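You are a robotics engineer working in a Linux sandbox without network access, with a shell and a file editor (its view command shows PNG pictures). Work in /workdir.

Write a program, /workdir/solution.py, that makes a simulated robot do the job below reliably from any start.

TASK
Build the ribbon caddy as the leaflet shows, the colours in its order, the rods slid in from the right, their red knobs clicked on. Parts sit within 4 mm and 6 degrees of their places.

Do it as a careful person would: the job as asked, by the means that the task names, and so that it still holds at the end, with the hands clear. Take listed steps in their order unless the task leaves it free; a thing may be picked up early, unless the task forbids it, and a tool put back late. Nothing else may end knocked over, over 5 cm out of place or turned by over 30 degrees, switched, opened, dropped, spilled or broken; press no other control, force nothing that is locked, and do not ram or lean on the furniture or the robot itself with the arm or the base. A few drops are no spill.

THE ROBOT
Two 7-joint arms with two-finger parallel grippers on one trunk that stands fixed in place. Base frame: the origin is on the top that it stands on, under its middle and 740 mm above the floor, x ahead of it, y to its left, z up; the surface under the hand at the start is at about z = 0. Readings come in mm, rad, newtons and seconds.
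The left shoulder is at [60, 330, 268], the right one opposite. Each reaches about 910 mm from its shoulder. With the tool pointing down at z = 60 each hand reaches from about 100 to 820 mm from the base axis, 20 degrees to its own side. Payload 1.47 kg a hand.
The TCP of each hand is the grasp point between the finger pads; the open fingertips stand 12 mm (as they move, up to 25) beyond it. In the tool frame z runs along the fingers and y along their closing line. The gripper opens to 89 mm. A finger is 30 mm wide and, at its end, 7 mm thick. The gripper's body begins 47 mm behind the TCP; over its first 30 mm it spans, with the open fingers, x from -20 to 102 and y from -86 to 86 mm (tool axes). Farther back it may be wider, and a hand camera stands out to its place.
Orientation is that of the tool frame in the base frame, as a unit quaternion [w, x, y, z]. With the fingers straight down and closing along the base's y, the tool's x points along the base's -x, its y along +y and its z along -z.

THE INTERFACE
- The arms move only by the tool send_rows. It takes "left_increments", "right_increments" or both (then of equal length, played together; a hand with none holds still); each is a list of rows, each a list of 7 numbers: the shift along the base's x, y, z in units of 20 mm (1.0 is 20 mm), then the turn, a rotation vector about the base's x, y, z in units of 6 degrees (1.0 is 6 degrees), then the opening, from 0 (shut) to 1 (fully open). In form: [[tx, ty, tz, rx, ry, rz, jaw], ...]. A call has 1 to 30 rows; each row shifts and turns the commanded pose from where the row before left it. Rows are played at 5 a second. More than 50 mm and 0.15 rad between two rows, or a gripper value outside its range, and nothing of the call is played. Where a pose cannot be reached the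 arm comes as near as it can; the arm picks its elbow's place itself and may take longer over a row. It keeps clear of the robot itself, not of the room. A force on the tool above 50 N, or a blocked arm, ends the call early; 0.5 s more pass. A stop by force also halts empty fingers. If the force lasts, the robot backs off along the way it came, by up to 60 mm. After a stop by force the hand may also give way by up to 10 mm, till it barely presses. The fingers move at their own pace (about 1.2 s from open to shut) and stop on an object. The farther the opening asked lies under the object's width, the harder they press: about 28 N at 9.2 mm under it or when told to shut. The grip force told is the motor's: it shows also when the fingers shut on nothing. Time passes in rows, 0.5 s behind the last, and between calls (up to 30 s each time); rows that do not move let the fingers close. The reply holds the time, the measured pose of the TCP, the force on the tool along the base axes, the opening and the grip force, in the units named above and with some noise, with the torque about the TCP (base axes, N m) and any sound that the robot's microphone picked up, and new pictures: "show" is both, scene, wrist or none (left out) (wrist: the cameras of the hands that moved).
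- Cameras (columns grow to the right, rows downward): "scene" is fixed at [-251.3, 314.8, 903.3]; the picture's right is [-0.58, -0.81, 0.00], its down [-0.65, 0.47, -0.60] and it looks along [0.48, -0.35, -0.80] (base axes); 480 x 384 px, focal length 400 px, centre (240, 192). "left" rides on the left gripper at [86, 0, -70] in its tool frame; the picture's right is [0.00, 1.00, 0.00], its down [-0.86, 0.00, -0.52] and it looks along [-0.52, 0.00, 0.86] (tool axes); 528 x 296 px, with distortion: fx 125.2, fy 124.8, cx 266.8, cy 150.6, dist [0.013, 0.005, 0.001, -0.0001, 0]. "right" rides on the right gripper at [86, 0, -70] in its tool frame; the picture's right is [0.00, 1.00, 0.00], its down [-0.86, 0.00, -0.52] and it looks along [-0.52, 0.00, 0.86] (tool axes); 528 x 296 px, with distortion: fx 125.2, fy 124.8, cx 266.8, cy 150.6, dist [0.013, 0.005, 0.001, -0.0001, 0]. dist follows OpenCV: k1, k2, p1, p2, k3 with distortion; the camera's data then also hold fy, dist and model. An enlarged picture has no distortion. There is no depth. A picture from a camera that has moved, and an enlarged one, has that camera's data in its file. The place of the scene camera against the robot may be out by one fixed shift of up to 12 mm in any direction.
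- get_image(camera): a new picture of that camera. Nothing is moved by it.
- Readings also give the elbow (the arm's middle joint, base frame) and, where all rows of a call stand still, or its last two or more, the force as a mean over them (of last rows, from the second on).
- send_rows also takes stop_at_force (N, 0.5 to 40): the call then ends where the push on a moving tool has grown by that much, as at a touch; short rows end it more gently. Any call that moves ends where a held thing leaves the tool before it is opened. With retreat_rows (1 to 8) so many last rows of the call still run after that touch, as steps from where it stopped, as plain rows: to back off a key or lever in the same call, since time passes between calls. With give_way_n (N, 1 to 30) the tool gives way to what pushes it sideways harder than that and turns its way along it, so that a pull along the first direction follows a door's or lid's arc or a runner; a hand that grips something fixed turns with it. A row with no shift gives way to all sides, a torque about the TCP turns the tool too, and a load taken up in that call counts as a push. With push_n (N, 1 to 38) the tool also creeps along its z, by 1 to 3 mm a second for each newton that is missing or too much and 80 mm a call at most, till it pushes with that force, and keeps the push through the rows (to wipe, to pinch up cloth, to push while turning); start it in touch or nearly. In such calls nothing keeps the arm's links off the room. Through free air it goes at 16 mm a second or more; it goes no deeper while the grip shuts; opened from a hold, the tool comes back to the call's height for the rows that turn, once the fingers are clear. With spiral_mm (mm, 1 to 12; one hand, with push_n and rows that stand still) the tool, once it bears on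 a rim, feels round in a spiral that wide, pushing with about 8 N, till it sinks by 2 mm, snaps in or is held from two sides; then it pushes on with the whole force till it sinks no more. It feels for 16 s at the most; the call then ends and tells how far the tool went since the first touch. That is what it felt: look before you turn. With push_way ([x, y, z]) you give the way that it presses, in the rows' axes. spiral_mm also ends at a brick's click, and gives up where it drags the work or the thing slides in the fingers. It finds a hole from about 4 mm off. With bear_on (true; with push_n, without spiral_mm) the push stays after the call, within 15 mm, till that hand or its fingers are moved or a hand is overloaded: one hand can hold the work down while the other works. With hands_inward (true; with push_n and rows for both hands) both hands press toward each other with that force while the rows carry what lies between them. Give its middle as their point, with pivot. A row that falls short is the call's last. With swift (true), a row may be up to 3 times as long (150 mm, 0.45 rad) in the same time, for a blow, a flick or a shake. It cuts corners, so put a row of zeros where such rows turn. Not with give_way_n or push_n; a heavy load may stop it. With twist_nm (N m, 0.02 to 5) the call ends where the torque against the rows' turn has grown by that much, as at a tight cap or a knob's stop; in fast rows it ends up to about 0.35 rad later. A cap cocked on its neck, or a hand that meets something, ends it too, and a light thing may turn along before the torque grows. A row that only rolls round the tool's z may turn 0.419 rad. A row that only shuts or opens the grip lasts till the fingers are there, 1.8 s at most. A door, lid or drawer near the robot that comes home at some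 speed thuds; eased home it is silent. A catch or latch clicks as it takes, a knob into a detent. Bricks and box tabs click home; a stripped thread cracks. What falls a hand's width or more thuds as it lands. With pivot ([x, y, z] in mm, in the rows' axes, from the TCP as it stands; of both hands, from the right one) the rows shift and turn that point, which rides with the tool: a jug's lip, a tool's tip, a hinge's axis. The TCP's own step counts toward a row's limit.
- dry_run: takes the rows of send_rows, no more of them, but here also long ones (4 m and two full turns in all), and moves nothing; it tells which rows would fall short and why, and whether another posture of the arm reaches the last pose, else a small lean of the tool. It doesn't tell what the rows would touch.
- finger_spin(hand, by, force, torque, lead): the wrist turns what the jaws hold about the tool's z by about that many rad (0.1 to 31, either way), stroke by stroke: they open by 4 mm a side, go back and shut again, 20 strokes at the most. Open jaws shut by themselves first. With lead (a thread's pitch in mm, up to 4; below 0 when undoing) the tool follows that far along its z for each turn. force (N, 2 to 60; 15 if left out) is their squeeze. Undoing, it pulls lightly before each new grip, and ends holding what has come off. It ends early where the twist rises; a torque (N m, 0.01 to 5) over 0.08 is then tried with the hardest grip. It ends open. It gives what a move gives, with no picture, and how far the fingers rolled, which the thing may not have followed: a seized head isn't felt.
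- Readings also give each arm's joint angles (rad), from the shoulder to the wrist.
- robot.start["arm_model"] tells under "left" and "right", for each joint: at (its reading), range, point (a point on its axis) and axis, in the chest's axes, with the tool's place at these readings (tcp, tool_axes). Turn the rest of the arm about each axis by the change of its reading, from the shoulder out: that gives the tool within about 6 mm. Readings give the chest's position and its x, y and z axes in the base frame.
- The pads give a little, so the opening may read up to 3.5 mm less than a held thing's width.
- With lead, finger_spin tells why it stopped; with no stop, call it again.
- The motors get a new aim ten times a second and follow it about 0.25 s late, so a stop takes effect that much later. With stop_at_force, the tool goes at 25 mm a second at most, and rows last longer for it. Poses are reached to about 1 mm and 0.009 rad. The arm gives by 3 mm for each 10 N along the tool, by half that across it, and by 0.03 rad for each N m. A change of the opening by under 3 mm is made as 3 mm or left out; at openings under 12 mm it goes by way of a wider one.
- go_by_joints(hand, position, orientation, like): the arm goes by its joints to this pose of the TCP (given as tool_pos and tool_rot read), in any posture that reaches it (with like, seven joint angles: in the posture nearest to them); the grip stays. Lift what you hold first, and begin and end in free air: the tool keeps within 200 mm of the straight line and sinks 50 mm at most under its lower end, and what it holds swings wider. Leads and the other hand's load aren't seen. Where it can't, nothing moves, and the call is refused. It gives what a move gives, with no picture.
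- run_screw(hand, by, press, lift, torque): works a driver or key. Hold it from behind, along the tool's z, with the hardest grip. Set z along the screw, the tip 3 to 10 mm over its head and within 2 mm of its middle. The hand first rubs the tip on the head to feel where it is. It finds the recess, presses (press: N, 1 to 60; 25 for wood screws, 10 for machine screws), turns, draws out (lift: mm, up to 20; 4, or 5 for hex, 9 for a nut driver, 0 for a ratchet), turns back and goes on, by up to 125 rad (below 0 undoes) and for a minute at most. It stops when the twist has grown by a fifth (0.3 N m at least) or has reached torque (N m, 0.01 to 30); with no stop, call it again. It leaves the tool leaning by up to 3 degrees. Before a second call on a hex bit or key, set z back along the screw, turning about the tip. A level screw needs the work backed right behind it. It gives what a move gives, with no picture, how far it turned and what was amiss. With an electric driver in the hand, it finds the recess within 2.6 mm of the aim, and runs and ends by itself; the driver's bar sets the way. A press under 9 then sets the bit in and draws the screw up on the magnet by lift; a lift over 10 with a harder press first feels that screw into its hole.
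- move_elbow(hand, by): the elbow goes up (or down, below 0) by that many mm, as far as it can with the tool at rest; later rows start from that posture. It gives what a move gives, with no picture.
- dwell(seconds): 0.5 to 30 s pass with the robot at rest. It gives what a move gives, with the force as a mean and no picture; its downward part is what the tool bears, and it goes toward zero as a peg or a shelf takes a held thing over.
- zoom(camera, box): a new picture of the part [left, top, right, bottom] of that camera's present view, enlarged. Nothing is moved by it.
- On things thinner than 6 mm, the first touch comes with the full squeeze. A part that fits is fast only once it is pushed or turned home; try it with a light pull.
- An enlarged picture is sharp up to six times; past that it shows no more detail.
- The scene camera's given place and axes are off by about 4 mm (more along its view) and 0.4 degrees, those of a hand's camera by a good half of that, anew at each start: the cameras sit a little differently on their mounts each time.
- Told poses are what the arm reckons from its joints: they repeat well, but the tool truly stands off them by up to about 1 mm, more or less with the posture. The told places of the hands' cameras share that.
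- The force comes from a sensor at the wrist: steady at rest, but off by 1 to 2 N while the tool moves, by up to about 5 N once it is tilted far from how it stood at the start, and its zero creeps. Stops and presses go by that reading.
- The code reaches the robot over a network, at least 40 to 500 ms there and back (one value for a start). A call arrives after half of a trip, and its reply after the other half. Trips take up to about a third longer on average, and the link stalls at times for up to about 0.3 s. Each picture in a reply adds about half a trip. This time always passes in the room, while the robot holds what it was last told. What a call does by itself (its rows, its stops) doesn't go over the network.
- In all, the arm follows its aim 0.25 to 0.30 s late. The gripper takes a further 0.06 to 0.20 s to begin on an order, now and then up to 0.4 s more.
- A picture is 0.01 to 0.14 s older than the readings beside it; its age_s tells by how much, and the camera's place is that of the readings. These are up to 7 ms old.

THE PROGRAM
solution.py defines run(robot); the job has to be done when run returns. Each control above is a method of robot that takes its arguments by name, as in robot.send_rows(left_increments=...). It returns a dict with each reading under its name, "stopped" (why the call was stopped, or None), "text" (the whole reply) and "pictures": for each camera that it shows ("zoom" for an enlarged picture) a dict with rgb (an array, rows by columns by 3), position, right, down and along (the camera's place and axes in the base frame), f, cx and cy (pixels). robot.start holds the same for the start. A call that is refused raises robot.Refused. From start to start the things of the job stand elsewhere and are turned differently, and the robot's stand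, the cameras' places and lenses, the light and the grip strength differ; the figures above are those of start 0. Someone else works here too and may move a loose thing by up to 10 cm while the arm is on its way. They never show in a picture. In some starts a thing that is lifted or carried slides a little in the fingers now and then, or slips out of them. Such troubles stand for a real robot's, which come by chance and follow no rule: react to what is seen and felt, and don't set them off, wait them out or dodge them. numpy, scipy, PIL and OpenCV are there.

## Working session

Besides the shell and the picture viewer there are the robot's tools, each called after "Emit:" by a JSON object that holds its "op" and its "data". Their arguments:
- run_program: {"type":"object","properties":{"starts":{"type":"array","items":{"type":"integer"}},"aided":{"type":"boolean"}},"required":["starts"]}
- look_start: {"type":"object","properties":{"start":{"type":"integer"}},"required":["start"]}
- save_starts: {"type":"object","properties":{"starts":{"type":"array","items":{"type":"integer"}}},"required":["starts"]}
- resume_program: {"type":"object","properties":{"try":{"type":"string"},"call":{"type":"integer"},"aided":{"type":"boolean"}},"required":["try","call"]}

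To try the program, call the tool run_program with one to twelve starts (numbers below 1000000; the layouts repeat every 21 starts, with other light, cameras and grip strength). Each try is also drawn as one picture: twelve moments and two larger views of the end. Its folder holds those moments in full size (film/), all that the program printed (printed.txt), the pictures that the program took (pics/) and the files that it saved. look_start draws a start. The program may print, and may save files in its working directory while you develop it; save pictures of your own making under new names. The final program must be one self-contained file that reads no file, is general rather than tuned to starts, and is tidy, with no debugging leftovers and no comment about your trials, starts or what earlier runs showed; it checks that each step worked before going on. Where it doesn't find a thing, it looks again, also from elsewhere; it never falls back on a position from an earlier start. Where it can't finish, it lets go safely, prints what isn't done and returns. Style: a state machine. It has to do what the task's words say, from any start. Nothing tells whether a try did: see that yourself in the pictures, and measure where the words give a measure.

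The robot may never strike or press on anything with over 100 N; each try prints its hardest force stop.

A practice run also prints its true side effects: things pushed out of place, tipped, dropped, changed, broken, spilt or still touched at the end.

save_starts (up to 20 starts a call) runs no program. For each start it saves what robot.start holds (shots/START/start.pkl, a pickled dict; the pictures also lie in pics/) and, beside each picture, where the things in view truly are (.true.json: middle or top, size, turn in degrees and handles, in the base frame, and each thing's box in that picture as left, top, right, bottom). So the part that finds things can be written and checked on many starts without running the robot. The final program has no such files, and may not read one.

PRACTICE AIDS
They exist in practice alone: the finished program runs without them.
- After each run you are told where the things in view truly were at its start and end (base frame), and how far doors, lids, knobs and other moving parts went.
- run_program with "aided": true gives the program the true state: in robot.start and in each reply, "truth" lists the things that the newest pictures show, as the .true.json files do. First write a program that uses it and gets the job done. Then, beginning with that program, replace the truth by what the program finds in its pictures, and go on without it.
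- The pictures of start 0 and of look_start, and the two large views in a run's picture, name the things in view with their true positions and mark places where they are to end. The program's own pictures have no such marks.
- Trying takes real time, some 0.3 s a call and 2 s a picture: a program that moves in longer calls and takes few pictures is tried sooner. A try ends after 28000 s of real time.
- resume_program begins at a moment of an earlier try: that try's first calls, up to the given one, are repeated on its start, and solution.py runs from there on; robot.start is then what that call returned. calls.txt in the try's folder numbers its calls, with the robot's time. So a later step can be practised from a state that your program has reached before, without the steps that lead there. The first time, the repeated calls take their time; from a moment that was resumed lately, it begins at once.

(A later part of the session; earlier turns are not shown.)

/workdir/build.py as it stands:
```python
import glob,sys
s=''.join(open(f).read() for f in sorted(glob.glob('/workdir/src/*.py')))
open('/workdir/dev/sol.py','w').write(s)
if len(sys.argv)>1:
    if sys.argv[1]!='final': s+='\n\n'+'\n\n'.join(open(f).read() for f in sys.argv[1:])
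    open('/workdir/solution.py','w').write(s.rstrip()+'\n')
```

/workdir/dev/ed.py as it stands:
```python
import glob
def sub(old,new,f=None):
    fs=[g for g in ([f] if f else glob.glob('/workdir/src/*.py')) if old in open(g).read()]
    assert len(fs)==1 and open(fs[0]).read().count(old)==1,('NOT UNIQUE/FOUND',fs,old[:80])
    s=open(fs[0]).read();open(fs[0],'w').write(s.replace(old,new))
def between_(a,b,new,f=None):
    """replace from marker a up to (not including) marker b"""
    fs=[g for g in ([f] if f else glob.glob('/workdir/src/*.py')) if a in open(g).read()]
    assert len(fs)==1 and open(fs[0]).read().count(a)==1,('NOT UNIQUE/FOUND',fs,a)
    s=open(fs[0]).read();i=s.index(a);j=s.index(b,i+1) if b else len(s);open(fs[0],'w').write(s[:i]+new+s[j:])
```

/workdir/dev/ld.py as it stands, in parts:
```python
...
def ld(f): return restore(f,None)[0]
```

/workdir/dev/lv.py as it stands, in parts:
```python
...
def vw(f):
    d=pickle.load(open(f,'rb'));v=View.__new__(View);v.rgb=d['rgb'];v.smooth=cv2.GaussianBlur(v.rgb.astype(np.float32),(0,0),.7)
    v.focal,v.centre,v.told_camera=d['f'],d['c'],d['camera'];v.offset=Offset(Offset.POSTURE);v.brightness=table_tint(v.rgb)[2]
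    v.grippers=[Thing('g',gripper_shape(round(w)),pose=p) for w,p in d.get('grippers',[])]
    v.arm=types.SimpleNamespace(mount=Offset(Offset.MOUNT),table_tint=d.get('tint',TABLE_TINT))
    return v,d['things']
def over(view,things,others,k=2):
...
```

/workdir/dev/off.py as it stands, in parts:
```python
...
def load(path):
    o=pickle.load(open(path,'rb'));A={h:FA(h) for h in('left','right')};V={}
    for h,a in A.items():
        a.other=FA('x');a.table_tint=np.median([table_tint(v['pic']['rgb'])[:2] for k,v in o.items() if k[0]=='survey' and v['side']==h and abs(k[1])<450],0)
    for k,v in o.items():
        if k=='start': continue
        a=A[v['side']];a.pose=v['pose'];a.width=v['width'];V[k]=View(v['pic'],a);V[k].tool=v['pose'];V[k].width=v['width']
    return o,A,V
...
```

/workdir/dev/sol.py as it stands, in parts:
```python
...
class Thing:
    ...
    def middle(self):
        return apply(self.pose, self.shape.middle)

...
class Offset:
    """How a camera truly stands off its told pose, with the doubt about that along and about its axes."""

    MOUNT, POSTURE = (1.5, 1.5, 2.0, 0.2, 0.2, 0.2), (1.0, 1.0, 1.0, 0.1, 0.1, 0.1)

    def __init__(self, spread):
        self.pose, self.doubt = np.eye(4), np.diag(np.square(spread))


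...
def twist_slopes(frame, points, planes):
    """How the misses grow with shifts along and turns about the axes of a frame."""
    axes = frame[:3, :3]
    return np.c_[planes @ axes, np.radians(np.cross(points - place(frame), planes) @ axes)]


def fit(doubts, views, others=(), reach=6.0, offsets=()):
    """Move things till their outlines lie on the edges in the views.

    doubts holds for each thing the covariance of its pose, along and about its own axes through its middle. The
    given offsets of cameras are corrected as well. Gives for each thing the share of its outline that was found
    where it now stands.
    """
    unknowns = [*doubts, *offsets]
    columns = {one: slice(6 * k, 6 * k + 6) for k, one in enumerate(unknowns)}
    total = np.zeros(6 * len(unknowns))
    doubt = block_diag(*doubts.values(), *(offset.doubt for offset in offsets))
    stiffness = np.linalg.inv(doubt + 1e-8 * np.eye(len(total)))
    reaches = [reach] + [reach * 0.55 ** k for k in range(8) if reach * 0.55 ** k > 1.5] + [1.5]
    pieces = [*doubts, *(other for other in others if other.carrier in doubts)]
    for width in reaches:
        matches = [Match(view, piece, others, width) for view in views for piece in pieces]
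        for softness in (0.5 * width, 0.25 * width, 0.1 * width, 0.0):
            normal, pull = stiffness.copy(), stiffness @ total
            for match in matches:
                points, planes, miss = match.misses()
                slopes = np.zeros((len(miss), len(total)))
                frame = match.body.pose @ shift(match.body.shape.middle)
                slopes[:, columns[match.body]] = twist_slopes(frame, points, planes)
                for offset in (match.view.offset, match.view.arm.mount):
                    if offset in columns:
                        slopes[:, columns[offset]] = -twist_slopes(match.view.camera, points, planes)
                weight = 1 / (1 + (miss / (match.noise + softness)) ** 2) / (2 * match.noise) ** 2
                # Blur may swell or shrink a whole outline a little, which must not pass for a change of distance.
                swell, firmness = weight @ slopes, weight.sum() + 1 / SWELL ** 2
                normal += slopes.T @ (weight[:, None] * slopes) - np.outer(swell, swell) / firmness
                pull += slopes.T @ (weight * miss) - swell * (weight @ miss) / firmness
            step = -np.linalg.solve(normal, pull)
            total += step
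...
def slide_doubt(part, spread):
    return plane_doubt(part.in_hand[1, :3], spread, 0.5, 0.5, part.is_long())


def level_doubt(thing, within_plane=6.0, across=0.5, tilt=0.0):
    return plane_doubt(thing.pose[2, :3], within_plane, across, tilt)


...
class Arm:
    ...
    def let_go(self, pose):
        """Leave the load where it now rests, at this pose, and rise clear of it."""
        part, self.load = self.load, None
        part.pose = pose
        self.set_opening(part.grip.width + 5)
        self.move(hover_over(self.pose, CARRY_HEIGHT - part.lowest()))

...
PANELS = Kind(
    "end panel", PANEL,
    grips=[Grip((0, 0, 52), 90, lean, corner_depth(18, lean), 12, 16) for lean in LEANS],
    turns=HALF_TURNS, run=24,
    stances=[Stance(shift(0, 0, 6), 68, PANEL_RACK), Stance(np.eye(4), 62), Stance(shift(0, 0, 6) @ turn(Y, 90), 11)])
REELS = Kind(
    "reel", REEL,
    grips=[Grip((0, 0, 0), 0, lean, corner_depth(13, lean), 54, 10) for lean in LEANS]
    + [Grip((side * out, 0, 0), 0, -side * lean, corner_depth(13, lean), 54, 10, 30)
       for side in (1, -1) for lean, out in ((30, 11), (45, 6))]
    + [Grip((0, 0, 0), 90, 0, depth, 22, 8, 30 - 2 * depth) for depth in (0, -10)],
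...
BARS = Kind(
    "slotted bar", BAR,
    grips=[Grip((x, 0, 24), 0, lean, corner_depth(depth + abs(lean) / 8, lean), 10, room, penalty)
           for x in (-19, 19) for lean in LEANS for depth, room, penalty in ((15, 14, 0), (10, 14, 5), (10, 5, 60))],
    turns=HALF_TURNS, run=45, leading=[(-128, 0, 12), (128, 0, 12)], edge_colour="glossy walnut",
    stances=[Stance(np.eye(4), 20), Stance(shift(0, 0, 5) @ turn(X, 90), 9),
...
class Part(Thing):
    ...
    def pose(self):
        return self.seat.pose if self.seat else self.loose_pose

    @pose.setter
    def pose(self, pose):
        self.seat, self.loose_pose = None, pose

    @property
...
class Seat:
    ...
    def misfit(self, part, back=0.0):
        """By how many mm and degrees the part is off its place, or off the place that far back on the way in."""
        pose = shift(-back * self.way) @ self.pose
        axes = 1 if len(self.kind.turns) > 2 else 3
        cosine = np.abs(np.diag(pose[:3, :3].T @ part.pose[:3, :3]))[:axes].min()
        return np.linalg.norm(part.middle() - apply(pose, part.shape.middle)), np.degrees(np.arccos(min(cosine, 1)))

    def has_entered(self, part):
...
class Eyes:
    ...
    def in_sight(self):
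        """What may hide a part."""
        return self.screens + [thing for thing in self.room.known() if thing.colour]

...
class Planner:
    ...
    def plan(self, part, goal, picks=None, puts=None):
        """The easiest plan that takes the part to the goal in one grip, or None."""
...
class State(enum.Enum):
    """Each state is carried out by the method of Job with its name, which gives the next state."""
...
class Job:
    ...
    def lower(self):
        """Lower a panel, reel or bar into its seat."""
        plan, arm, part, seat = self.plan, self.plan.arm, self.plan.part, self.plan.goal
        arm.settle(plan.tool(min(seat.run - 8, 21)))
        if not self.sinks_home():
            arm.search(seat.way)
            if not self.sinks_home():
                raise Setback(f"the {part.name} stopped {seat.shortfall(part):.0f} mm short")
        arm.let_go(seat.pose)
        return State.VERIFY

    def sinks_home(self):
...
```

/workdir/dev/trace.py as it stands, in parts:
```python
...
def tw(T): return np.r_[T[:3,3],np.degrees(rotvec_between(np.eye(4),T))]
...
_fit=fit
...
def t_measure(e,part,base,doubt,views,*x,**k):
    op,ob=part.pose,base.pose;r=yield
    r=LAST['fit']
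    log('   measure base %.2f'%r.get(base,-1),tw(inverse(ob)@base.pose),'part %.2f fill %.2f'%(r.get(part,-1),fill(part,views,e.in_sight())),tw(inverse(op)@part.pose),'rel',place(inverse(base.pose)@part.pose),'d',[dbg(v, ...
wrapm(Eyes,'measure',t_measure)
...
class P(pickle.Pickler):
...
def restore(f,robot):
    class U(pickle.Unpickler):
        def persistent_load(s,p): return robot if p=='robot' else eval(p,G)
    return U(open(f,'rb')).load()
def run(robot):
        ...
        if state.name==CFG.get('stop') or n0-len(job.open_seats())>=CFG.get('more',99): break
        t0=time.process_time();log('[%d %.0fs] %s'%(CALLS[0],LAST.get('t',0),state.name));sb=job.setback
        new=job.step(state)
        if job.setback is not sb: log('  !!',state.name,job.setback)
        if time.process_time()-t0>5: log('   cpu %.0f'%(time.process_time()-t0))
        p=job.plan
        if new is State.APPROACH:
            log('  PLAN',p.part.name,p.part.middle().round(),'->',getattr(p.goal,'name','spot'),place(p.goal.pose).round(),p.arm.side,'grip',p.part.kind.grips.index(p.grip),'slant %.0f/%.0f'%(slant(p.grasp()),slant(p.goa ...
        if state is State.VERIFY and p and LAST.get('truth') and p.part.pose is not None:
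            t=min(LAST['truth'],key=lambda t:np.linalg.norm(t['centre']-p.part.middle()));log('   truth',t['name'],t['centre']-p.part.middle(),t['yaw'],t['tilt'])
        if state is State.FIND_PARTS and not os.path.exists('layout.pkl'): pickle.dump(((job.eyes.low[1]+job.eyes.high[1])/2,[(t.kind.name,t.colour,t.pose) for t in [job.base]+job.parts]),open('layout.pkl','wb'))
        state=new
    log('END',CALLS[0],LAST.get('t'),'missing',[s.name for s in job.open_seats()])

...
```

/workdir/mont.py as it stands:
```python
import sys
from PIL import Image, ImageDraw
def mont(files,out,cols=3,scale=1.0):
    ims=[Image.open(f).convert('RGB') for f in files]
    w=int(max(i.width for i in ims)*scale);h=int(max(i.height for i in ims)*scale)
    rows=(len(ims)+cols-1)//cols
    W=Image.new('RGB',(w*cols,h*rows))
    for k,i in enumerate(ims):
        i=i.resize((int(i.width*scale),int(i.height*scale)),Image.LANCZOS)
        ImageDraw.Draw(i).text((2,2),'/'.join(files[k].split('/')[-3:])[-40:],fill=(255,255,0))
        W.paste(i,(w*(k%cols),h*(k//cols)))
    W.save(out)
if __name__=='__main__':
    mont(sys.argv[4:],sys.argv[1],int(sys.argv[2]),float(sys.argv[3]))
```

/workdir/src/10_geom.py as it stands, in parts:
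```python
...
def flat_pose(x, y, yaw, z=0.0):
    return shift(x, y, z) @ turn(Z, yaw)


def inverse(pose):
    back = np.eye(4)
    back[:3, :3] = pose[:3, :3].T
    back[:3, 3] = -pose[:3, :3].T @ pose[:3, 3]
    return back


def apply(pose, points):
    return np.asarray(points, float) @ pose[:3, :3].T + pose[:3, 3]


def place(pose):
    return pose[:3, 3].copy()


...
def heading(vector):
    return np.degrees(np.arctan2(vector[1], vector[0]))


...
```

```bash
cd /workdir; cut -c1-200 runs/042_start33/log.txt | head -90
```

```text
[774 0s] CHOOSE
   cpu 173
  PLAN knob [482. -39.  12.] -> spot [461.  50.  12.] left grip 12 slant 0/0 [ 0.72  0.58  0.    1.86  0.    0.7  -2.2 ] [0.62 0.37 0.   2.21 0.   0.57 2.19]
[774 0s] APPROACH
   confirm knob 0.70 fill 0.93 [1.62 1.3  0.01 0.   0.   3.67] d 1
   confirm knob 0.73 fill 0.92 [ 0.11 -0.13  0.02 -0.    0.    0.17] d 2
  !! APPROACH the knob lies the other way round
[781 1491s] RECOVER
[782 1494s] CHOOSE
  PLAN knob [481. -37.  12.] -> front knob [248. 123.  53.] left grip 4 slant 0/0 [ 0.71  0.56  0.    1.9   0.    0.69 -0.56] [ 0.79 -0.38  0.    2.95 -0.01  0.58 -0.79]
[782 1494s] APPROACH
   confirm knob 1.00 fill 0.93 [-0.06 -0.31 -0.01  0.   -0.   -0.12] d 3
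   confirm knob 1.00 fill 0.95 [-0.06 -0.06 -0.02  0.   -0.   -0.04] d 4
[787 1500s] GRASP
   feel left 8 N short 0.1 off [ 0.16  0.35 -0.11  0.   -0.    0.28] F [-0.9 -0.4  0.2] w 38.0
   confirm knob 1.00 fill 0.98 [-0.72  0.06  0.03  0.   -0.    0.2 ] d 5
[792 1510s] CARRY
[793 1512s] ALIGN
   confirm base 0.93 fill 0.82 [-0.2   0.46  0.29  0.   -0.   -0.29] d 6
   feel left 6 N short -0.1 off [ 0.17  0.06  0.05  0.08 -0.17  0.01] F [-0.6 -0.6 -0.1] w 23.6
   measure base 0.99 [ 0.22 -1.07 -0.11 -0.16 -0.16  0.3 ] part 0.91 fill 0.86 [ 0.15 -0.17  0.25 -0.   -0.08  0.03] rel [-149.63  -39.25   53.52] d [7, 8, 9, 10]
[802 1523s] FIT_KNOB
   feel right 5 N short 0.3 off [ 0.07  0.04 -0.28  0.    0.   -0.14] F [-0.6  0.5  0.1] w 0.0
   feel right 4 N short -0.5 off [-0.53  0.14  0.62 -0.16  0.49  0.18] F [-0.7 -0.2 -0.2] w 0.0
   feel left 10 N short 2.3 off [-2.28  0.33  0.53 -0.18 -0.24  0.07] F [0.2 5.5 1.3] w 23.6
[817 1555s] CLICK_KNOB
   feel right 5 N short 0.1 off [ 0.07  0.04 -0.08  0.08 -0.24 -0.31] F [-0.5  0.3  0.1] w 0.0
   feel left 5 N short 0.1 off [ 0.71 -0.65 -0.11 -0.   -0.16  0.02] F [-0.6 -0.4  0.5] w 0.0
   feel right 4 N short -0.1 off [-0.13 -0.07 -0.18 -0.   -0.16  0.18] F [-0.8  0.   0.3] w 0.0
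   TEXT 832 send_rows  ['heard: snap']
[838 1597s] VERIFY
   measure base 1.00 [-0.63  0.33 -0.17  0.05  0.08 -0.06] part 1.00 fill 1.00 [-3.62 -0.06 -1.42  0.12 -0.13 -0.15] rel [-118.02  -39.48   51.12] d [11, 12]
   truth end panel [ 38.17 -17.52  -6.47] -1.0 0
[840 1597s] CHOOSE
  PLAN slotted bar [425. 255.  12.] -> back bar [365.   6.  28.] left grip 21 slant 0/0 [ 0.25  0.11  0.    2.58  0.    0.45 -1.23] [ 0.85  0.23  0.    2.28 -0.    0.62 -0.74]
[840 1597s] APPROACH
   confirm slotted bar 1.00 fill 0.90 [ 0.03 -0.77 -0.1   0.   -0.    0.  ] d 13
   confirm slotted bar 0.98 fill 0.78 [ 0.2  -0.19  0.01  0.    0.    0.08] d 14
[845 1607s] GRASP
   feel left 8 N short 0.1 off [-0.29  0.24 -0.11  0.33 -0.15 -0.02] F [-0.3 -0.3 -0.1] w 24.0
   confirm slotted bar 1.00 fill 0.55 [-0.2   0.19 -0.02 -0.   -0.   -0.02] d 15
[850 1616s] CARRY
[851 1619s] ALIGN
   confirm base 0.62 fill 0.66 [-1.13  0.17 -0.2   0.   -0.   -0.01] d 16
   feel left 6 N short 0.9 off [ 0.86  0.56 -0.9   0.02  0.06  0.  ] F [-0.8 -0.4 -0.6] w 10.0
   measure base 0.71 [-3.02 -0.18  0.02 -0.07 -0.34 -0.41] part 0.96 fill 0.74 [-0.41 -0.29  1.33  0.06  0.3   0.18] rel [ 3.81 78.69 77.17] d [17, 18]
[859 1633s] LOWER
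   feel left 5 N short 19.2 off [  1.19  -0.21 -19.21  -0.4    0.09  -0.16] F [-3.   0.2 -0.5] w 10.0
   feel left 5 N short 13.0 off [  1.4   -0.09 -12.98   0.08  -0.24  -0.16] F [-1.2 -0.6 -0.5] w 10.0
   feel left 5 N short 12.6 off [ -0.03  -0.09 -12.57   0.     0.49   0.08] F [-3.4 -0.5 -0.3] w 10.0
   TEXT 867 send_rows  ['the left tool went since the first touch: [-4.9, 1.0, -0.1]']
[871 1668s] VERIFY
   measure base 0.93 [ 4.09 -2.57  0.37 -0.05  0.27  0.81] part 0.98 fill 0.96 [ 3.73 -4.38  0.58  1.07  0.02 -0.13] rel [ 0.61 78.17 28.27] d [19, 20]
   truth slotted bar [-2.09 -0.17  3.87] -91.0 7
END 873 1668.5 missing ['front bar']
```

```bash
cd /workdir && python3 mont.py /tmp/m.png 2 0.8 runs/042_start33/d016.jpg runs/042_start33/d017.jpg runs/042_start33/d018.jpg runs/042_start33/d019.jpg runs/042_start33/d020.jpg; ls runs/042_start33/film; sed -n '/^86[0-9]/p' runs/042_start33/calls.txt | cut -c1-250
```

```text
00_1448s.png
01_1448s.png
02_1529s.png
03_1529s.png
04_1529s.png
05_1529s.png
06_1610s.png
07_1610s.png
08_1610s.png
09_1610s.png
10_1669s.png
11_1669s.png
860 1635.3 s send_rows
861 1636.6 s send_rows
862 1637.9 s send_rows
863 1639.1 s send_rows
864 1640.8 s send_rows
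865 1642.6 s send_rows
866 1643.8 s send_rows
867 1661.8 s send_rows
868 1663.1 s send_rows
869 1665.2 s send_rows
```

View /tmp/m.png

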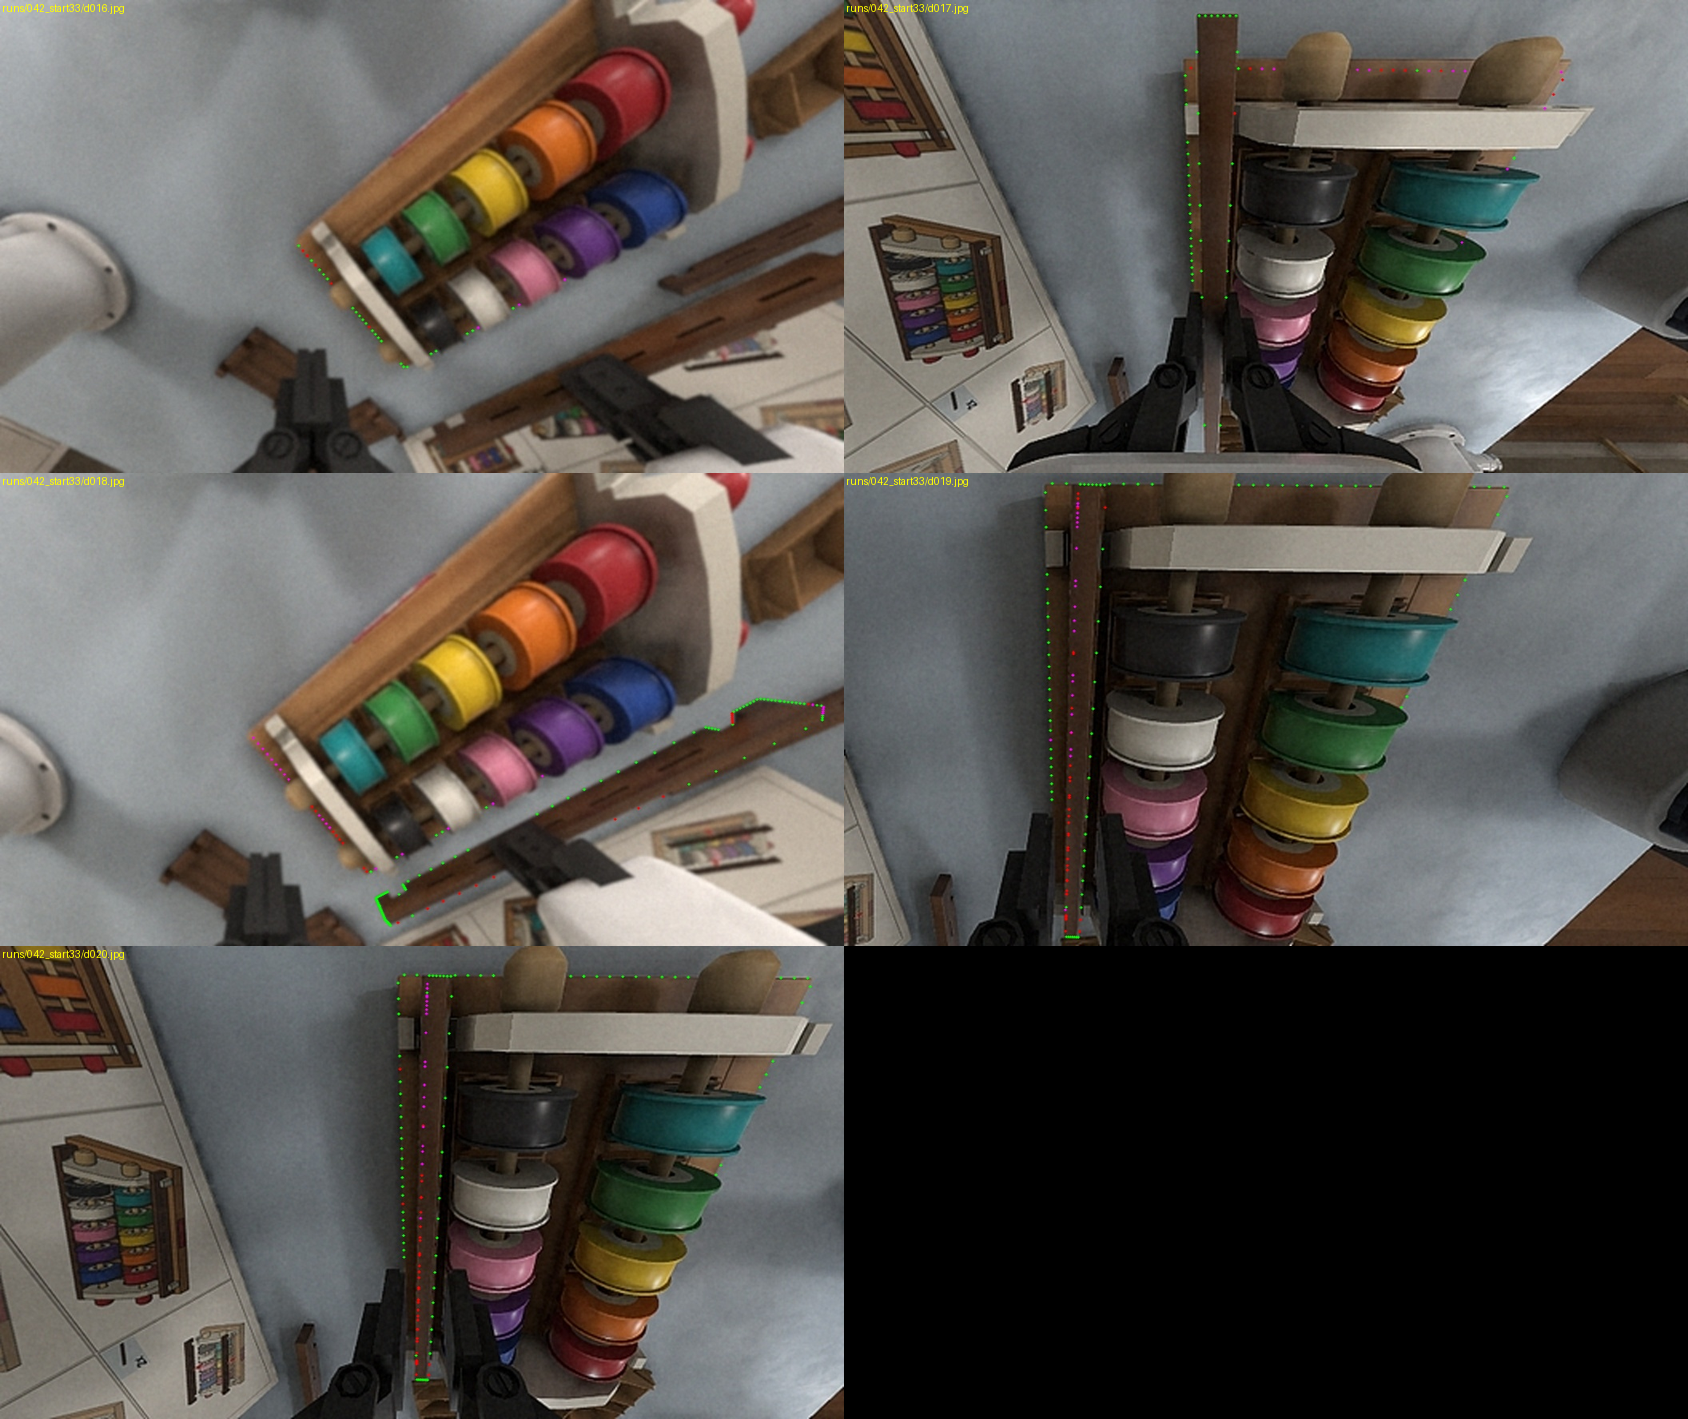

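```bash
cd /workdir && cat dev/lv.py dev/ld.py; ls runs/042_start33/*.pkl | head -40
```

```text
exec(open('/workdir/dev/ld.py').read())
import types
def vw(f):
    d=pickle.load(open(f,'rb'));v=View.__new__(View);v.rgb=d['rgb'];v.smooth=cv2.GaussianBlur(v.rgb.astype(np.float32),(0,0),.7)
    v.focal,v.centre,v.told_camera=d['f'],d['c'],d['camera'];v.offset=Offset(Offset.POSTURE);v.brightness=table_tint(v.rgb)[2]
    v.grippers=[Thing('g',gripper_shape(round(w)),pose=p) for w,p in d.get('grippers',[])]
    v.arm=types.SimpleNamespace(mount=Offset(Offset.MOUNT),table_tint=d.get('tint',TABLE_TINT))
    return v,d['things']
def over(view,things,others,k=2):
    im=cv2.resize(view.rgb[...,::-1],None,fx=k,fy=k,interpolation=cv2.INTER_CUBIC)
    for t in things:
        P,px,n,sc=view.outline(t,[o for o in others if o is not t])
        if not len(P): continue
        out=view.edges(px,n,np.maximum(2/sc,2),t.edge_colour)
        for p,o,s in zip(px,out,sc):
            c=(255,0,255) if np.isnan(o) else (0,255,0) if abs(o*s)<0.3+0.5*s else (0,0,255)
            cv2.circle(im,tuple(np.round(((p+.5)*k-.5)*16).astype(int)),18,c,-1,cv2.LINE_AA,4)
    return im
import sys,os,runpy,pickle,glob
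os.makedirs('/tmp/ld',exist_ok=True);_c=os.getcwd();os.chdir('/tmp/ld')
exec(open('/workdir/dev/sol.py').read());exec(open('/workdir/dev/trace.py').read());os.chdir(_c);LOG=sys.stdout
def ld(f): return restore(f,None)[0]
runs/042_start33/d001.pkl
runs/042_start33/d002.pkl
runs/042_start33/d003.pkl
runs/042_start33/d004.pkl
runs/042_start33/d005.pkl
runs/042_start33/d006.pkl
runs/042_start33/d007.pkl
runs/042_start33/d008.pkl
runs/042_start33/d009.pkl
runs/042_start33/d010.pkl
runs/042_start33/d011.pkl
runs/042_start33/d012.pkl
runs/042_start33/d013.pkl
runs/042_start33/d014.pkl
runs/042_start33/d015.pkl
runs/042_start33/d016.pkl
runs/042_start33/d017.pkl
runs/042_start33/d018.pkl
runs/042_start33/d019.pkl
runs/042_start33/d020.pkl
runs/042_start33/s0774_CHOOSE.pkl
runs/042_start33/s0781_RECOVER.pkl
runs/042_start33/s0782_CHOOSE.pkl
runs/042_start33/s0793_ALIGN.pkl
runs/042_start33/s0817_CLICK_KNOB.pkl
runs/042_start33/s0840_CHOOSE.pkl
runs/042_start33/s0851_ALIGN.pkl
runs/042_start33/s0873_CHOOSE.pkl
```

```bash
cd /workdir && cat > /tmp/t1.py <<'EOF'
exec(open('/workdir/dev/lv.py').read())
R='/workdir/runs/042_start33/'
job=ld(R+'s0851_ALIGN.pkl');b0=job.base.pose.copy()
ims=[]
for n in (17,18):
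    v,th=vw(R+'d%03d.pkl'%n);bar=job.plan.part;bar.pose=th[1][2]
    for p in (b0,th[0][2]):
        job.base.pose=p
        ims.append(over(v,[job.base,job.parts[0],job.parts[1],bar],job.eyes.in_sight()))
cv2.imwrite('/tmp/m.png',np.vstack([np.hstack(ims[:2]),np.hstack(ims[2:])]))
EOF
python3 /tmp/t1.py
```

```text
(no output)
```

View /tmp/m.png

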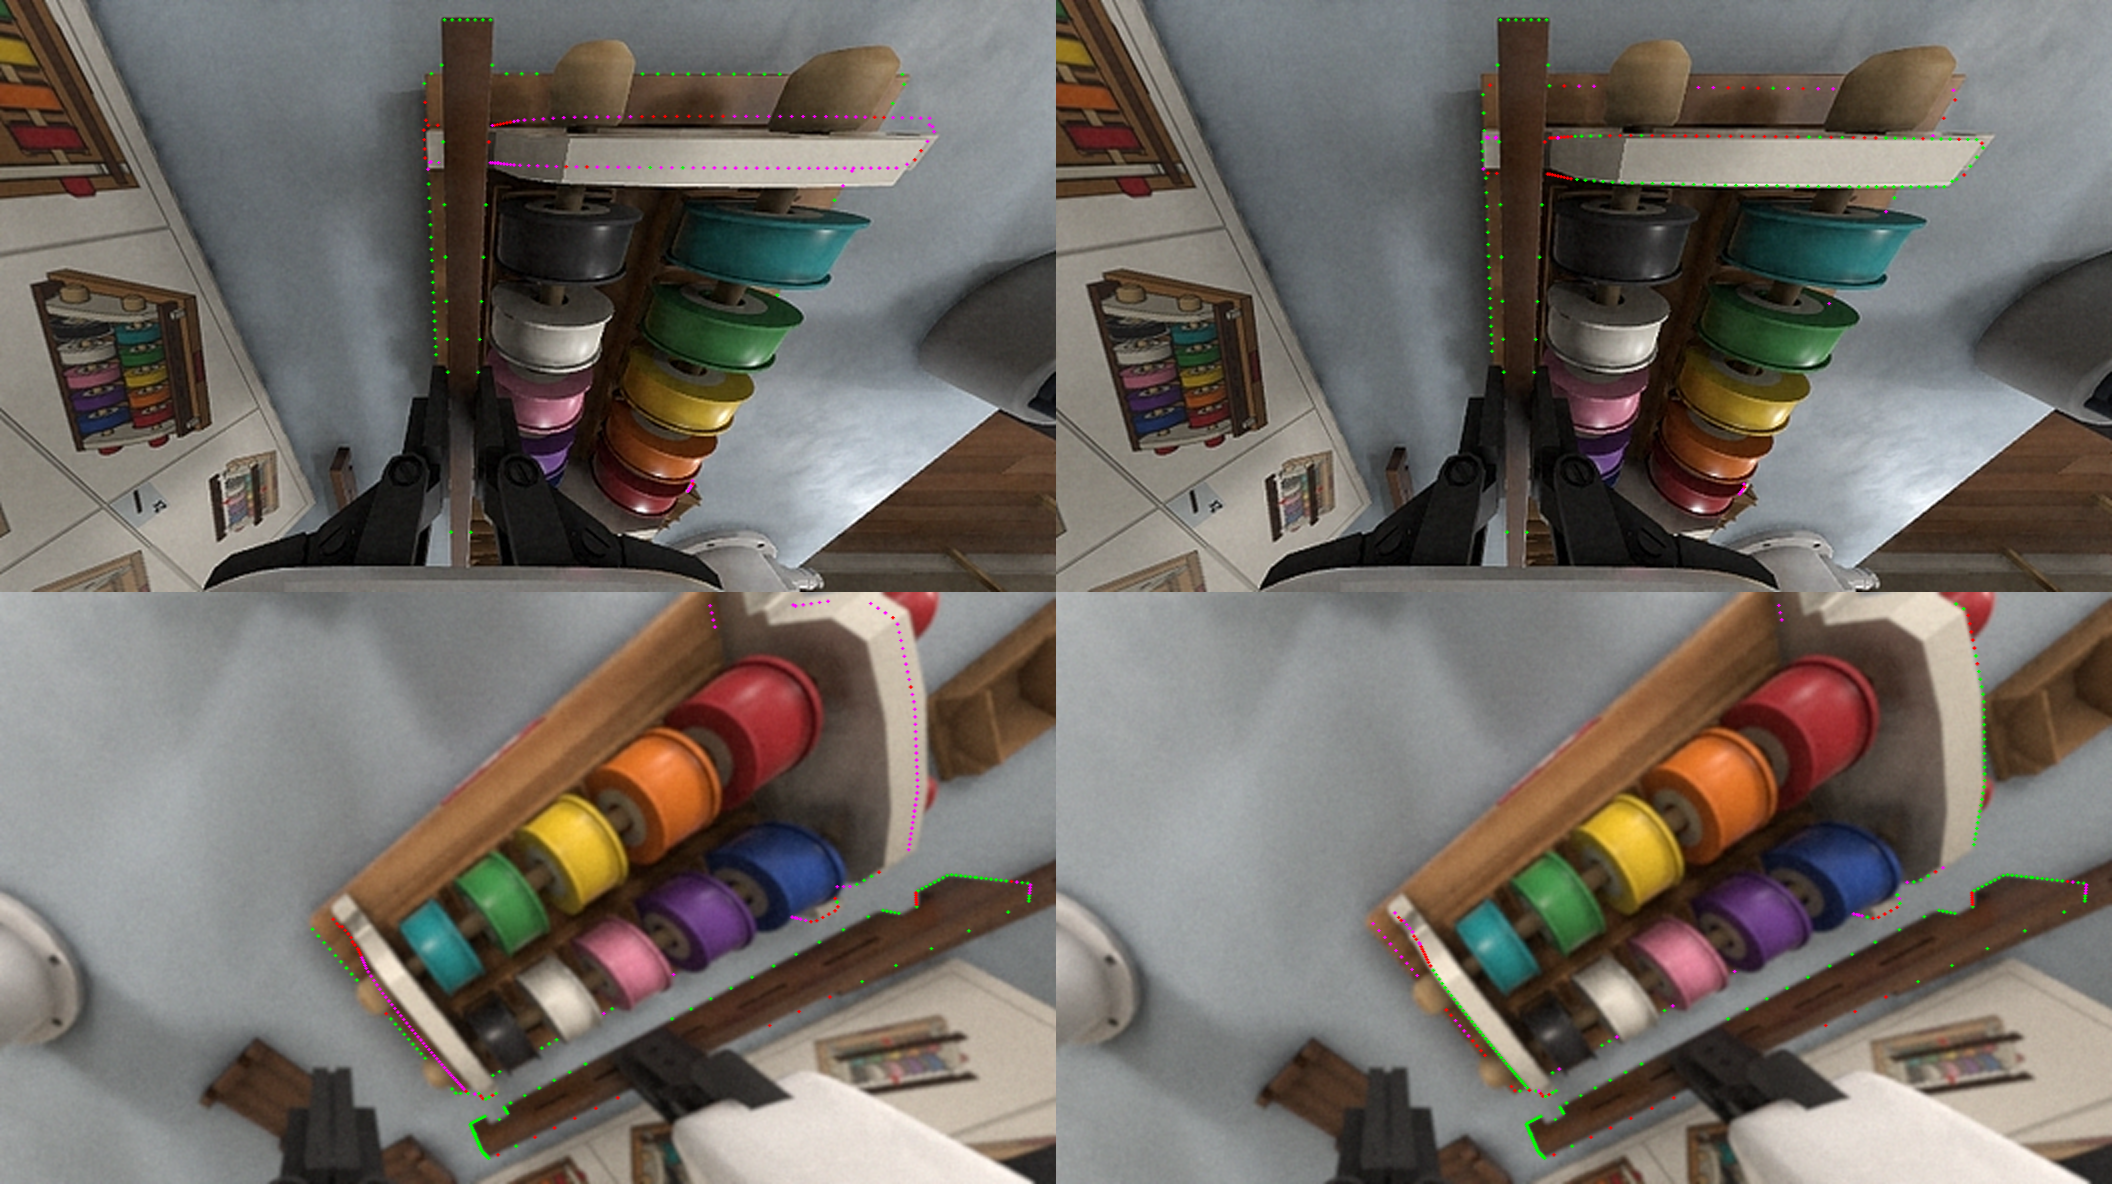

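```bash
cd /workdir && for d in runs/037_* runs/036_*; do echo $d; grep -A14 CLICK_KNOB $d/log.txt | grep "measure base" | grep -v "rel \[-1[45]" | sed 's/.*measure//; s/part.*rel/rel/; s/ d .*//' ; grep -A22 "PLAN slotted bar" $d/log.txt | grep "measure base" | sed 's/.*measure/   bar/; s/part.*rel/rel/; s/ d .*//'; done 2>/dev/null | head -90
```

```text
runs/037_start21
runs/037_start26
 base 1.00 [-0.47  0.1  -0.61  0.14  0.25  0.  ] rel [-116.36   39.32   52.16]
 base 1.00 [-0.73  0.81 -0.55  0.05  0.19 -0.05] rel [-115.91  -39.69   52.16]
   bar base 0.91 [-1.05  0.5   0.42 -0.12 -0.19 -0.24] rel [ 2.09 79.05 73.07]
   bar base 0.93 [-0.35  0.09 -0.19 -0.01 -0.07 -0.03] rel [ 0.64 79.37 28.22]
runs/037_start33
 base 1.00 [-0.71  0.23 -0.35  0.18  0.21  0.17] rel [-116.2    39.15   51.58]
runs/037_start34
 base 0.99 [-0.92 -0.41 -0.18 -0.03  0.11  0.02] rel [-115.82   39.2    52.16]
 base 1.00 [-1.5  -0.69 -0.91  0.11  0.07 -0.09] rel [-116.07  -39.02   52.63]
   bar base 0.92 [-0.12  0.18  0.02 -0.05 -0.11 -0.12] rel [-0.47 80.87 73.7 ]
   bar base 0.91 [ 0.06  0.17 -0.33 -0.02  0.01  0.17] rel [-0.   79.77 28.32]
   bar base 0.89 [-0.5   0.01  0.23  0.01  0.06 -0.2 ] rel [ -0.59 -79.69  73.28]
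   bar base 0.96 [ 0.34  0.14  0.12  0.01  0.03 -0.13] rel [ -0.26 -79.78  27.66]
   bar base 0.95 [ 0.22  0.05 -0.57 -0.04 -0.    0.03] rel [109.23  -0.71  12.08]
runs/037_start35
runs/037_start36
 base 0.97 [-0.47 -0.48 -0.49  0.25  0.09  0.11] rel [-116.48   39.29   52.18]
 base 0.99 [-0.42 -0.04 -0.49  0.09  0.12  0.13] rel [-116.61  -39.22   52.06]
   bar base 0.92 [ 0.05  0.04  0.63 -0.13 -0.1  -0.01] rel [-0.33 79.1  73.6 ]
   bar base 0.89 [-0.29 -0.02  0.31 -0.06  0.07 -0.04] rel [ 0.48 79.44 27.99]
   bar base 0.94 [ 0.17  0.46 -0.25  0.09 -0.01  0.1 ] rel [ -0.45 -79.92  74.25]
   bar base 0.94 [-2.55 -0.84  0.4  -0.02 -0.14 -0.6 ] rel [  1.27 -79.46  27.49]
   bar base 0.96 [ 0.03 -0.87 -0.02 -0.01  0.04 -0.02] rel [108.76   0.66  12.27]
   bar base 0.93 [-0.09  0.12 -0.42  0.02 -0.04  0.07] rel [-109.56    0.07   12.47]
   bar base 0.93 [-0.06 -0.03  0.31 -0.03  0.02 -0.02] rel [-75.76  39.68  51.14]
runs/037_start38
 base 1.00 [-0.26  0.23 -0.09  0.12  0.2   0.25] rel [-116.27   39.18   51.83]
 base 1.00 [-0.18 -0.57  0.19  0.17  0.16  0.09] rel [-115.84  -39.01   52.06]
   bar base 0.93 [ 1.18  0.87 -0.24 -0.14 -0.04  0.05] rel [-0.01 79.72 74.15]
   bar base 0.86 [-0.28  0.18  0.08 -0.02  0.05 -0.08] rel [ 0.48 80.29 28.19]
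   bar base 0.89 [-0.78  0.33 -0.73  0.06 -0.09 -0.04] rel [  1.32 -80.59  74.25]
   bar base 0.97 [-0.1   0.57 -0.61 -0.   -0.15  0.08] rel [ -0.24 -78.21  28.46]
   bar base 0.95 [-0.49 -1.25  0.8  -0.03  0.13  0.13] rel [109.68   0.7   11.74]
   bar base 0.93 [ 0.61 -0.02 -0.57  0.02 -0.06  0.1 ] rel [-109.36    0.34   13.14]
   bar base 0.91 [-0.28  0.06  0.71 -0.02  0.1  -0.07] rel [-75.63  38.76  52.04]
runs/037_start48
runs/037_start49
 base 0.99 [ 0.28  0.58 -0.5  -0.05  0.12  0.34] rel [-116.54   39.31   52.56]
 base 1.00 [ 0.07 -0.1  -0.44  0.12  0.14  0.02] rel [-116.24  -38.98   52.62]
   bar base 0.95 [ 0.69  0.01 -0.25 -0.09 -0.12 -0.04] rel [ 1.03 79.1  73.45]
   bar base 0.91 [-0.55  0.2   0.39 -0.02  0.1  -0.09] rel [ 0.52 80.07 27.92]
   bar base 0.86 [-0.02 -0.1  -0.74  0.06 -0.02  0.07] rel [  1.29 -80.56  73.99]
   bar base 0.88 [-0.87 -0.21 -0.03  0.04 -0.1   0.19] rel [  0.54 -79.64  28.08]
   bar base 0.93 [ 0.04 -0.16 -0.19 -0.01  0.07 -0.18] rel [109.9   -0.24  12.67]
   bar base 0.92 [ 0.7   0.17 -0.04  0.01 -0.08 -0.14] rel [-109.55   -0.66   12.63]
runs/037_start53
 base 1.00 [-1.68  3.36 -1.27  0.23  0.11 -0.06] rel [-116.75   38.73   52.06]
 base 0.88 [-1.72 -1.76  0.21 -0.17  0.08 -0.1 ] rel [-115.42  -39.11   51.16]
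   bar base 0.94 [-0.31 -1.23  0.6   0.12  0.01 -0.21] rel [-1.62 77.55 73.7 ]
   bar base 0.90 [-1.81 -0.79 -0.19  0.04 -0.02  1.37] rel [ 1.05 79.87 28.  ]
   bar base 0.87 [ 1.33 -0.67  0.56 -0.07 -0.05  0.02] rel [ -0.84 -79.92  74.09]
   bar base 0.74 [-1.04 -3.61 -0.35  0.09 -0.03  1.6 ] rel [ -0.45 -74.11  28.43]
   bar base 0.82 [-1.42 -0.47 -0.37 -0.09  0.02 -0.03] rel [  1.34 -80.67  28.58]
runs/036_start12
runs/036_start5
```

```bash
cd /workdir && cat > /tmp/e4.py <<'EOF'
exec(open('/workdir/dev/ed.py').read())
sub('''    """How a camera truly stands off its told pose, with the doubt about that along and about its axes."""

    MOUNT, POSTURE = (1.5, 1.5, 2.0, 0.2, 0.2, 0.2), (1.0, 1.0, 1.0, 0.1, 0.1, 0.1)
''','''    """How a camera or a panel truly stands off its told pose, with the doubt about that along and about its axes."""

    MOUNT, POSTURE, LEAN = (1.5, 1.5, 2.0, 0.2, 0.2, 0.2), (1.0, 1.0, 1.0, 0.1, 0.1, 0.1), (0, 0, 0, 0, 1.0, 0)
''')
sub('''    unknowns = [*doubts, *offsets]
''','''    riders = [other for other in others if other.carrier in doubts]
    offsets = [*offsets, *(rider.lean for rider in riders)]
    unknowns = [*doubts, *offsets]
''')
sub('''    pieces = [*doubts, *(other for other in others if other.carrier in doubts)]
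''','')
sub("for view in views for piece in pieces]","for view in views for piece in (*doubts, *riders)]")
sub('''                for offset in (match.view.offset, match.view.arm.mount):
''','''                if match.thing in riders:
                    slopes[:, columns[match.thing.lean]] = twist_slopes(match.thing.pose, points, planes)
                for offset in (match.view.offset, match.view.arm.mount):
''')
sub('''        return self.seat.pose if self.seat else self.loose_pose
''','''        return self.seat.pose @ self.lean.pose if self.seat else self.loose_pose
''')
sub('''        self.seat, self.loose_pose = None, pose
''','''        self.seat, self.loose_pose, self.lean = None, pose, Offset(Offset.LEAN)
''')
sub('''        return np.linalg.norm(part.middle() - apply(pose, part.shape.middle)), np.degrees(np.arccos(min(cosine, 1)))
''','''        points = [part.shape.middle, *part.kind.leading]
        return cdist(apply(part.pose, points), apply(pose, points)).min(1).max(), np.degrees(np.arccos(min(cosine, 1)))
''')
sub('''        arm.let_go(seat.pose)
        return State.VERIFY
''','''        arm.let_go(seat.pose)
        return State.REVIEW if part.kind is BARS else State.VERIFY  # the hand over a bar sees only one end of it
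''')
sub('''    return U(open(f,'rb')).load()''','''    r=U(open(f,'rb')).load()
    for t in r[0].room.things:
        if isinstance(t,Part) and not hasattr(t,'lean'): t.lean=Offset(Offset.LEAN)
    return r''','/workdir/dev/trace.py')
sub("if state is State.VERIFY and p and","if state in (State.VERIFY,State.REVIEW) and p and",'/workdir/dev/trace.py')
sub("""'rel',place(inverse(base.pose)@part.pose),""","""'rel',place(inverse(base.pose)@part.pose),'lean',np.array([tw(t.lean.pose)[4] for t in e.room.things if t.carrier]).round(1),""",'/workdir/dev/trace.py')
EOF
python3 /tmp/e4.py; head -24 src/10_geom.py; cat > /tmp/t2.py <<'EOF'
exec(open('/workdir/dev/lv.py').read())
import re
for R in sys.argv[1:]:
  R='/workdir/runs/'+R+'/';call=None;print(R)
  for l in open(R+'log.txt'):
    m=re.match(r'\[(\d+) \S+\] (\w+)',l)
    if m: call,st=int(m[1]),m[2]
    if 'measure base' in l and st=='ALIGN':
        job=ld(R+'s%04d_ALIGN.pkl'%call);part=job.plan.part
        if part.kind is PANELS or (part.kind is REELS and part.colour not in('blue','green')): continue
        ns=eval(l.split(' d ')[1]);vs=[vw(R+'d%03d.pkl'%n) for n in ns];th=vs[0][1];views=[v for v,_ in vs]
        part.pose=th[1][2];b=job.base;b.pose=flat_pose(*place(b.pose)[:2],heading(b.pose[:3,0]))
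        s=_fit({b:level_doubt(b,2,.7,.15),part:slide_doubt(part,4)},views,job.eyes.in_sight(),5)
        print('  %-12s old %s new %.2f'%(part.name,l.split()[2],s[b]),tw(inverse(th[0][2])@b.pose),[round(tw(p.lean.pose)[4],1) for p in job.parts[:2]])
EOF
python3 build.py; python3 /tmp/t2.py 042_start33 037_start34 037_start49 037_start53
```

```text
import collections
import enum
import functools
import itertools
import re

import cv2
import numpy as np
from scipy import ndimage
from scipy.linalg import block_diag
from scipy.spatial import ConvexHull
from scipy.spatial.transform import Rotation

# ---------------------------------------------------------------------------
# Poses: 4 x 4 matrices, in mm; angles in degrees unless they are joint angles
# ---------------------------------------------------------------------------

X, Y, Z = np.eye(3)


def shift(x, y=None, z=0.0):
    """A pure shift, from a vector or from its components."""
    pose = np.eye(4)
    pose[:3, 3] = x if y is None else (x, y, z)
/workdir/runs/042_start33/
  knob         old 0.99 new 0.99 [-0.01 -0.01  0.    0.   -0.   -0.  ] [np.float64(0.0), np.float64(0.1)]
  slotted bar  old 0.71 new 0.90 [ 3.5  -0.71  0.97 -0.    0.22  0.36] [np.float64(-1.6), np.float64(-3.4)]
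/workdir/runs/037_start34/
  blue reel    old 0.73 new 0.79 [10.09  0.    0.07 -0.    0.01 -0.03] [np.float64(0.0), np.float64(-0.2)]
  blue reel    old 0.98 new 0.99 [ 0.14 -0.   -0.04 -0.01  0.03  0.01] [np.float64(0.4), np.float64(-0.2)]
  green reel   old 0.96 new 0.96 [ 0.15  0.04  0.04  0.    0.01 -0.02] [np.float64(-0.2), np.float64(0.0)]
  green reel   old 0.97 new 0.97 [ 0.15  0.03  0.03  0.    0.02 -0.02] [np.float64(-0.2), np.float64(0.0)]
  rod          old 0.92 new 0.92 [ 0.1  -0.01  0.14 -0.01  0.09  0.01] [np.float64(-0.3), np.float64(0.3)]
  rod          old 0.94 new 0.94 [-0.   -0.01  0.04  0.01  0.01  0.01] [np.float64(-0.0), np.float64(0.1)]
  knob         old 0.99 new 0.99 [ 0.02  0.01 -0.03  0.    0.02  0.01] [np.float64(0.0), np.float64(-0.0)]
  knob         old 0.98 new 0.98 [ 0.02  0.   -0.03  0.    0.02  0.  ] [np.float64(0.1), np.float64(-0.1)]
  slotted bar  old 0.92 new 0.93 [ 0.21  0.03 -0.05  0.    0.06  0.02] [np.float64(-0.1), np.float64(-0.3)]
  slotted bar  old 0.89 new 0.89 [ 0.21 -0.06 -0.15 -0.    0.05 -0.03] [np.float64(-0.2), np.float64(-0.4)]
/workdir/runs/037_start49/
  blue reel    old 0.97 new 0.98 [ 0.23  0.02  0.01 -0.01  0.02  0.01] [np.float64(0.2), np.float64(-0.3)]
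  blue reel    old 0.98 new 0.98 [ 0.28  0.03 -0.   -0.01  0.04  0.02] [np.float64(0.5), np.float64(-0.3)]
  green reel   old 0.94 new 0.94 [-0.05 -0.05 -0.19  0.   -0.03 -0.01] [np.float64(0.2), np.float64(-0.3)]
  green reel   old 0.93 new 0.93 [-0.03 -0.03 -0.16 -0.01 -0.02 -0.01] [np.float64(0.2), np.float64(-0.3)]
  green reel   old 0.88 new 0.89 [ 0.02 -0.08 -0.12 -0.   -0.01 -0.02] [np.float64(0.1), np.float64(-0.3)]
  green reel   old 0.97 new 0.94 [-0.01  0.11  0.02 -0.01 -0.01 -0.04] [np.float64(0.0), np.float64(-0.3)]
  rod          old 0.90 new 0.90 [ 0.08  0.01 -0.01 -0.    0.02  0.01] [np.float64(-0.1), np.float64(-0.2)]
  rod          old 0.92 new 0.92 [ 0.01  0.01 -0.01  0.   -0.   -0.  ] [np.float64(-0.0), np.float64(-0.2)]
  knob         old 0.93 new 0.94 [ 0.05  0.   -0.09  0.01  0.05  0.  ] [np.float64(0.2), np.float64(-0.1)]
  knob         old 0.98 new 0.98 [ 0.02  0.01 -0.04  0.01  0.03  0.  ] [np.float64(0.1), np.float64(-0.1)]
  knob         old 0.98 new 0.98 [-0.01 -0.01 -0.01 -0.    0.   -0.  ] [np.float64(0.3), np.float64(0.0)]
  slotted bar  old 0.95 new 0.93 [-0.11  0.05 -0.11  0.   -0.06 -0.02] [np.float64(0.2), np.float64(-0.0)]
  slotted bar  old 0.86 new 0.86 [-0.08 -0.06 -0.12 -0.01 -0.02  0.02] [np.float64(0.2), np.float64(-0.1)]
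/workdir/runs/037_start53/
  blue reel    old 0.48 new 0.81 [-11.88  -0.02   0.37   0.03   0.05   0.17] [np.float64(0.0), np.float64(-0.0)]
  blue reel    old 0.99 new 1.00 [ 0.37  0.04  0.02 -0.    0.02  0.03] [np.float64(0.0), np.float64(-0.4)]
  green reel   old 0.96 new 0.96 [-0.1  -0.01 -0.07 -0.   -0.05  0.01] [np.float64(0.3), np.float64(0.0)]
  rod          old 0.90 new 0.89 [-0.05  0.01 -0.08  0.   -0.06 -0.01] [np.float64(0.2), np.float64(-0.1)]
  rod          old 0.94 new 0.94 [ 0.    0.01  0.01 -0.    0.01 -0.  ] [np.float64(-0.0), np.float64(0.0)]
  knob         old 0.99 new 0.98 [ 0.04  0.   -0.15  0.    0.06 -0.  ] [np.float64(0.0), np.float64(-0.1)]
  knob         old 1.00 new 1.00 [-0.17 -0.02  0.28  0.   -0.13 -0.01] [np.float64(0.0), np.float64(0.3)]
  slotted bar  old 0.94 new 0.94 [-0.21 -0.08  0.01  0.02 -0.06 -0.  ] [np.float64(0.3), np.float64(0.3)]
  slotted bar  old 0.87 new 0.87 [-0.14 -0.17 -0.24 -0.01 -0.05  0.06] [np.float64(0.3), np.float64(-0.1)]
```

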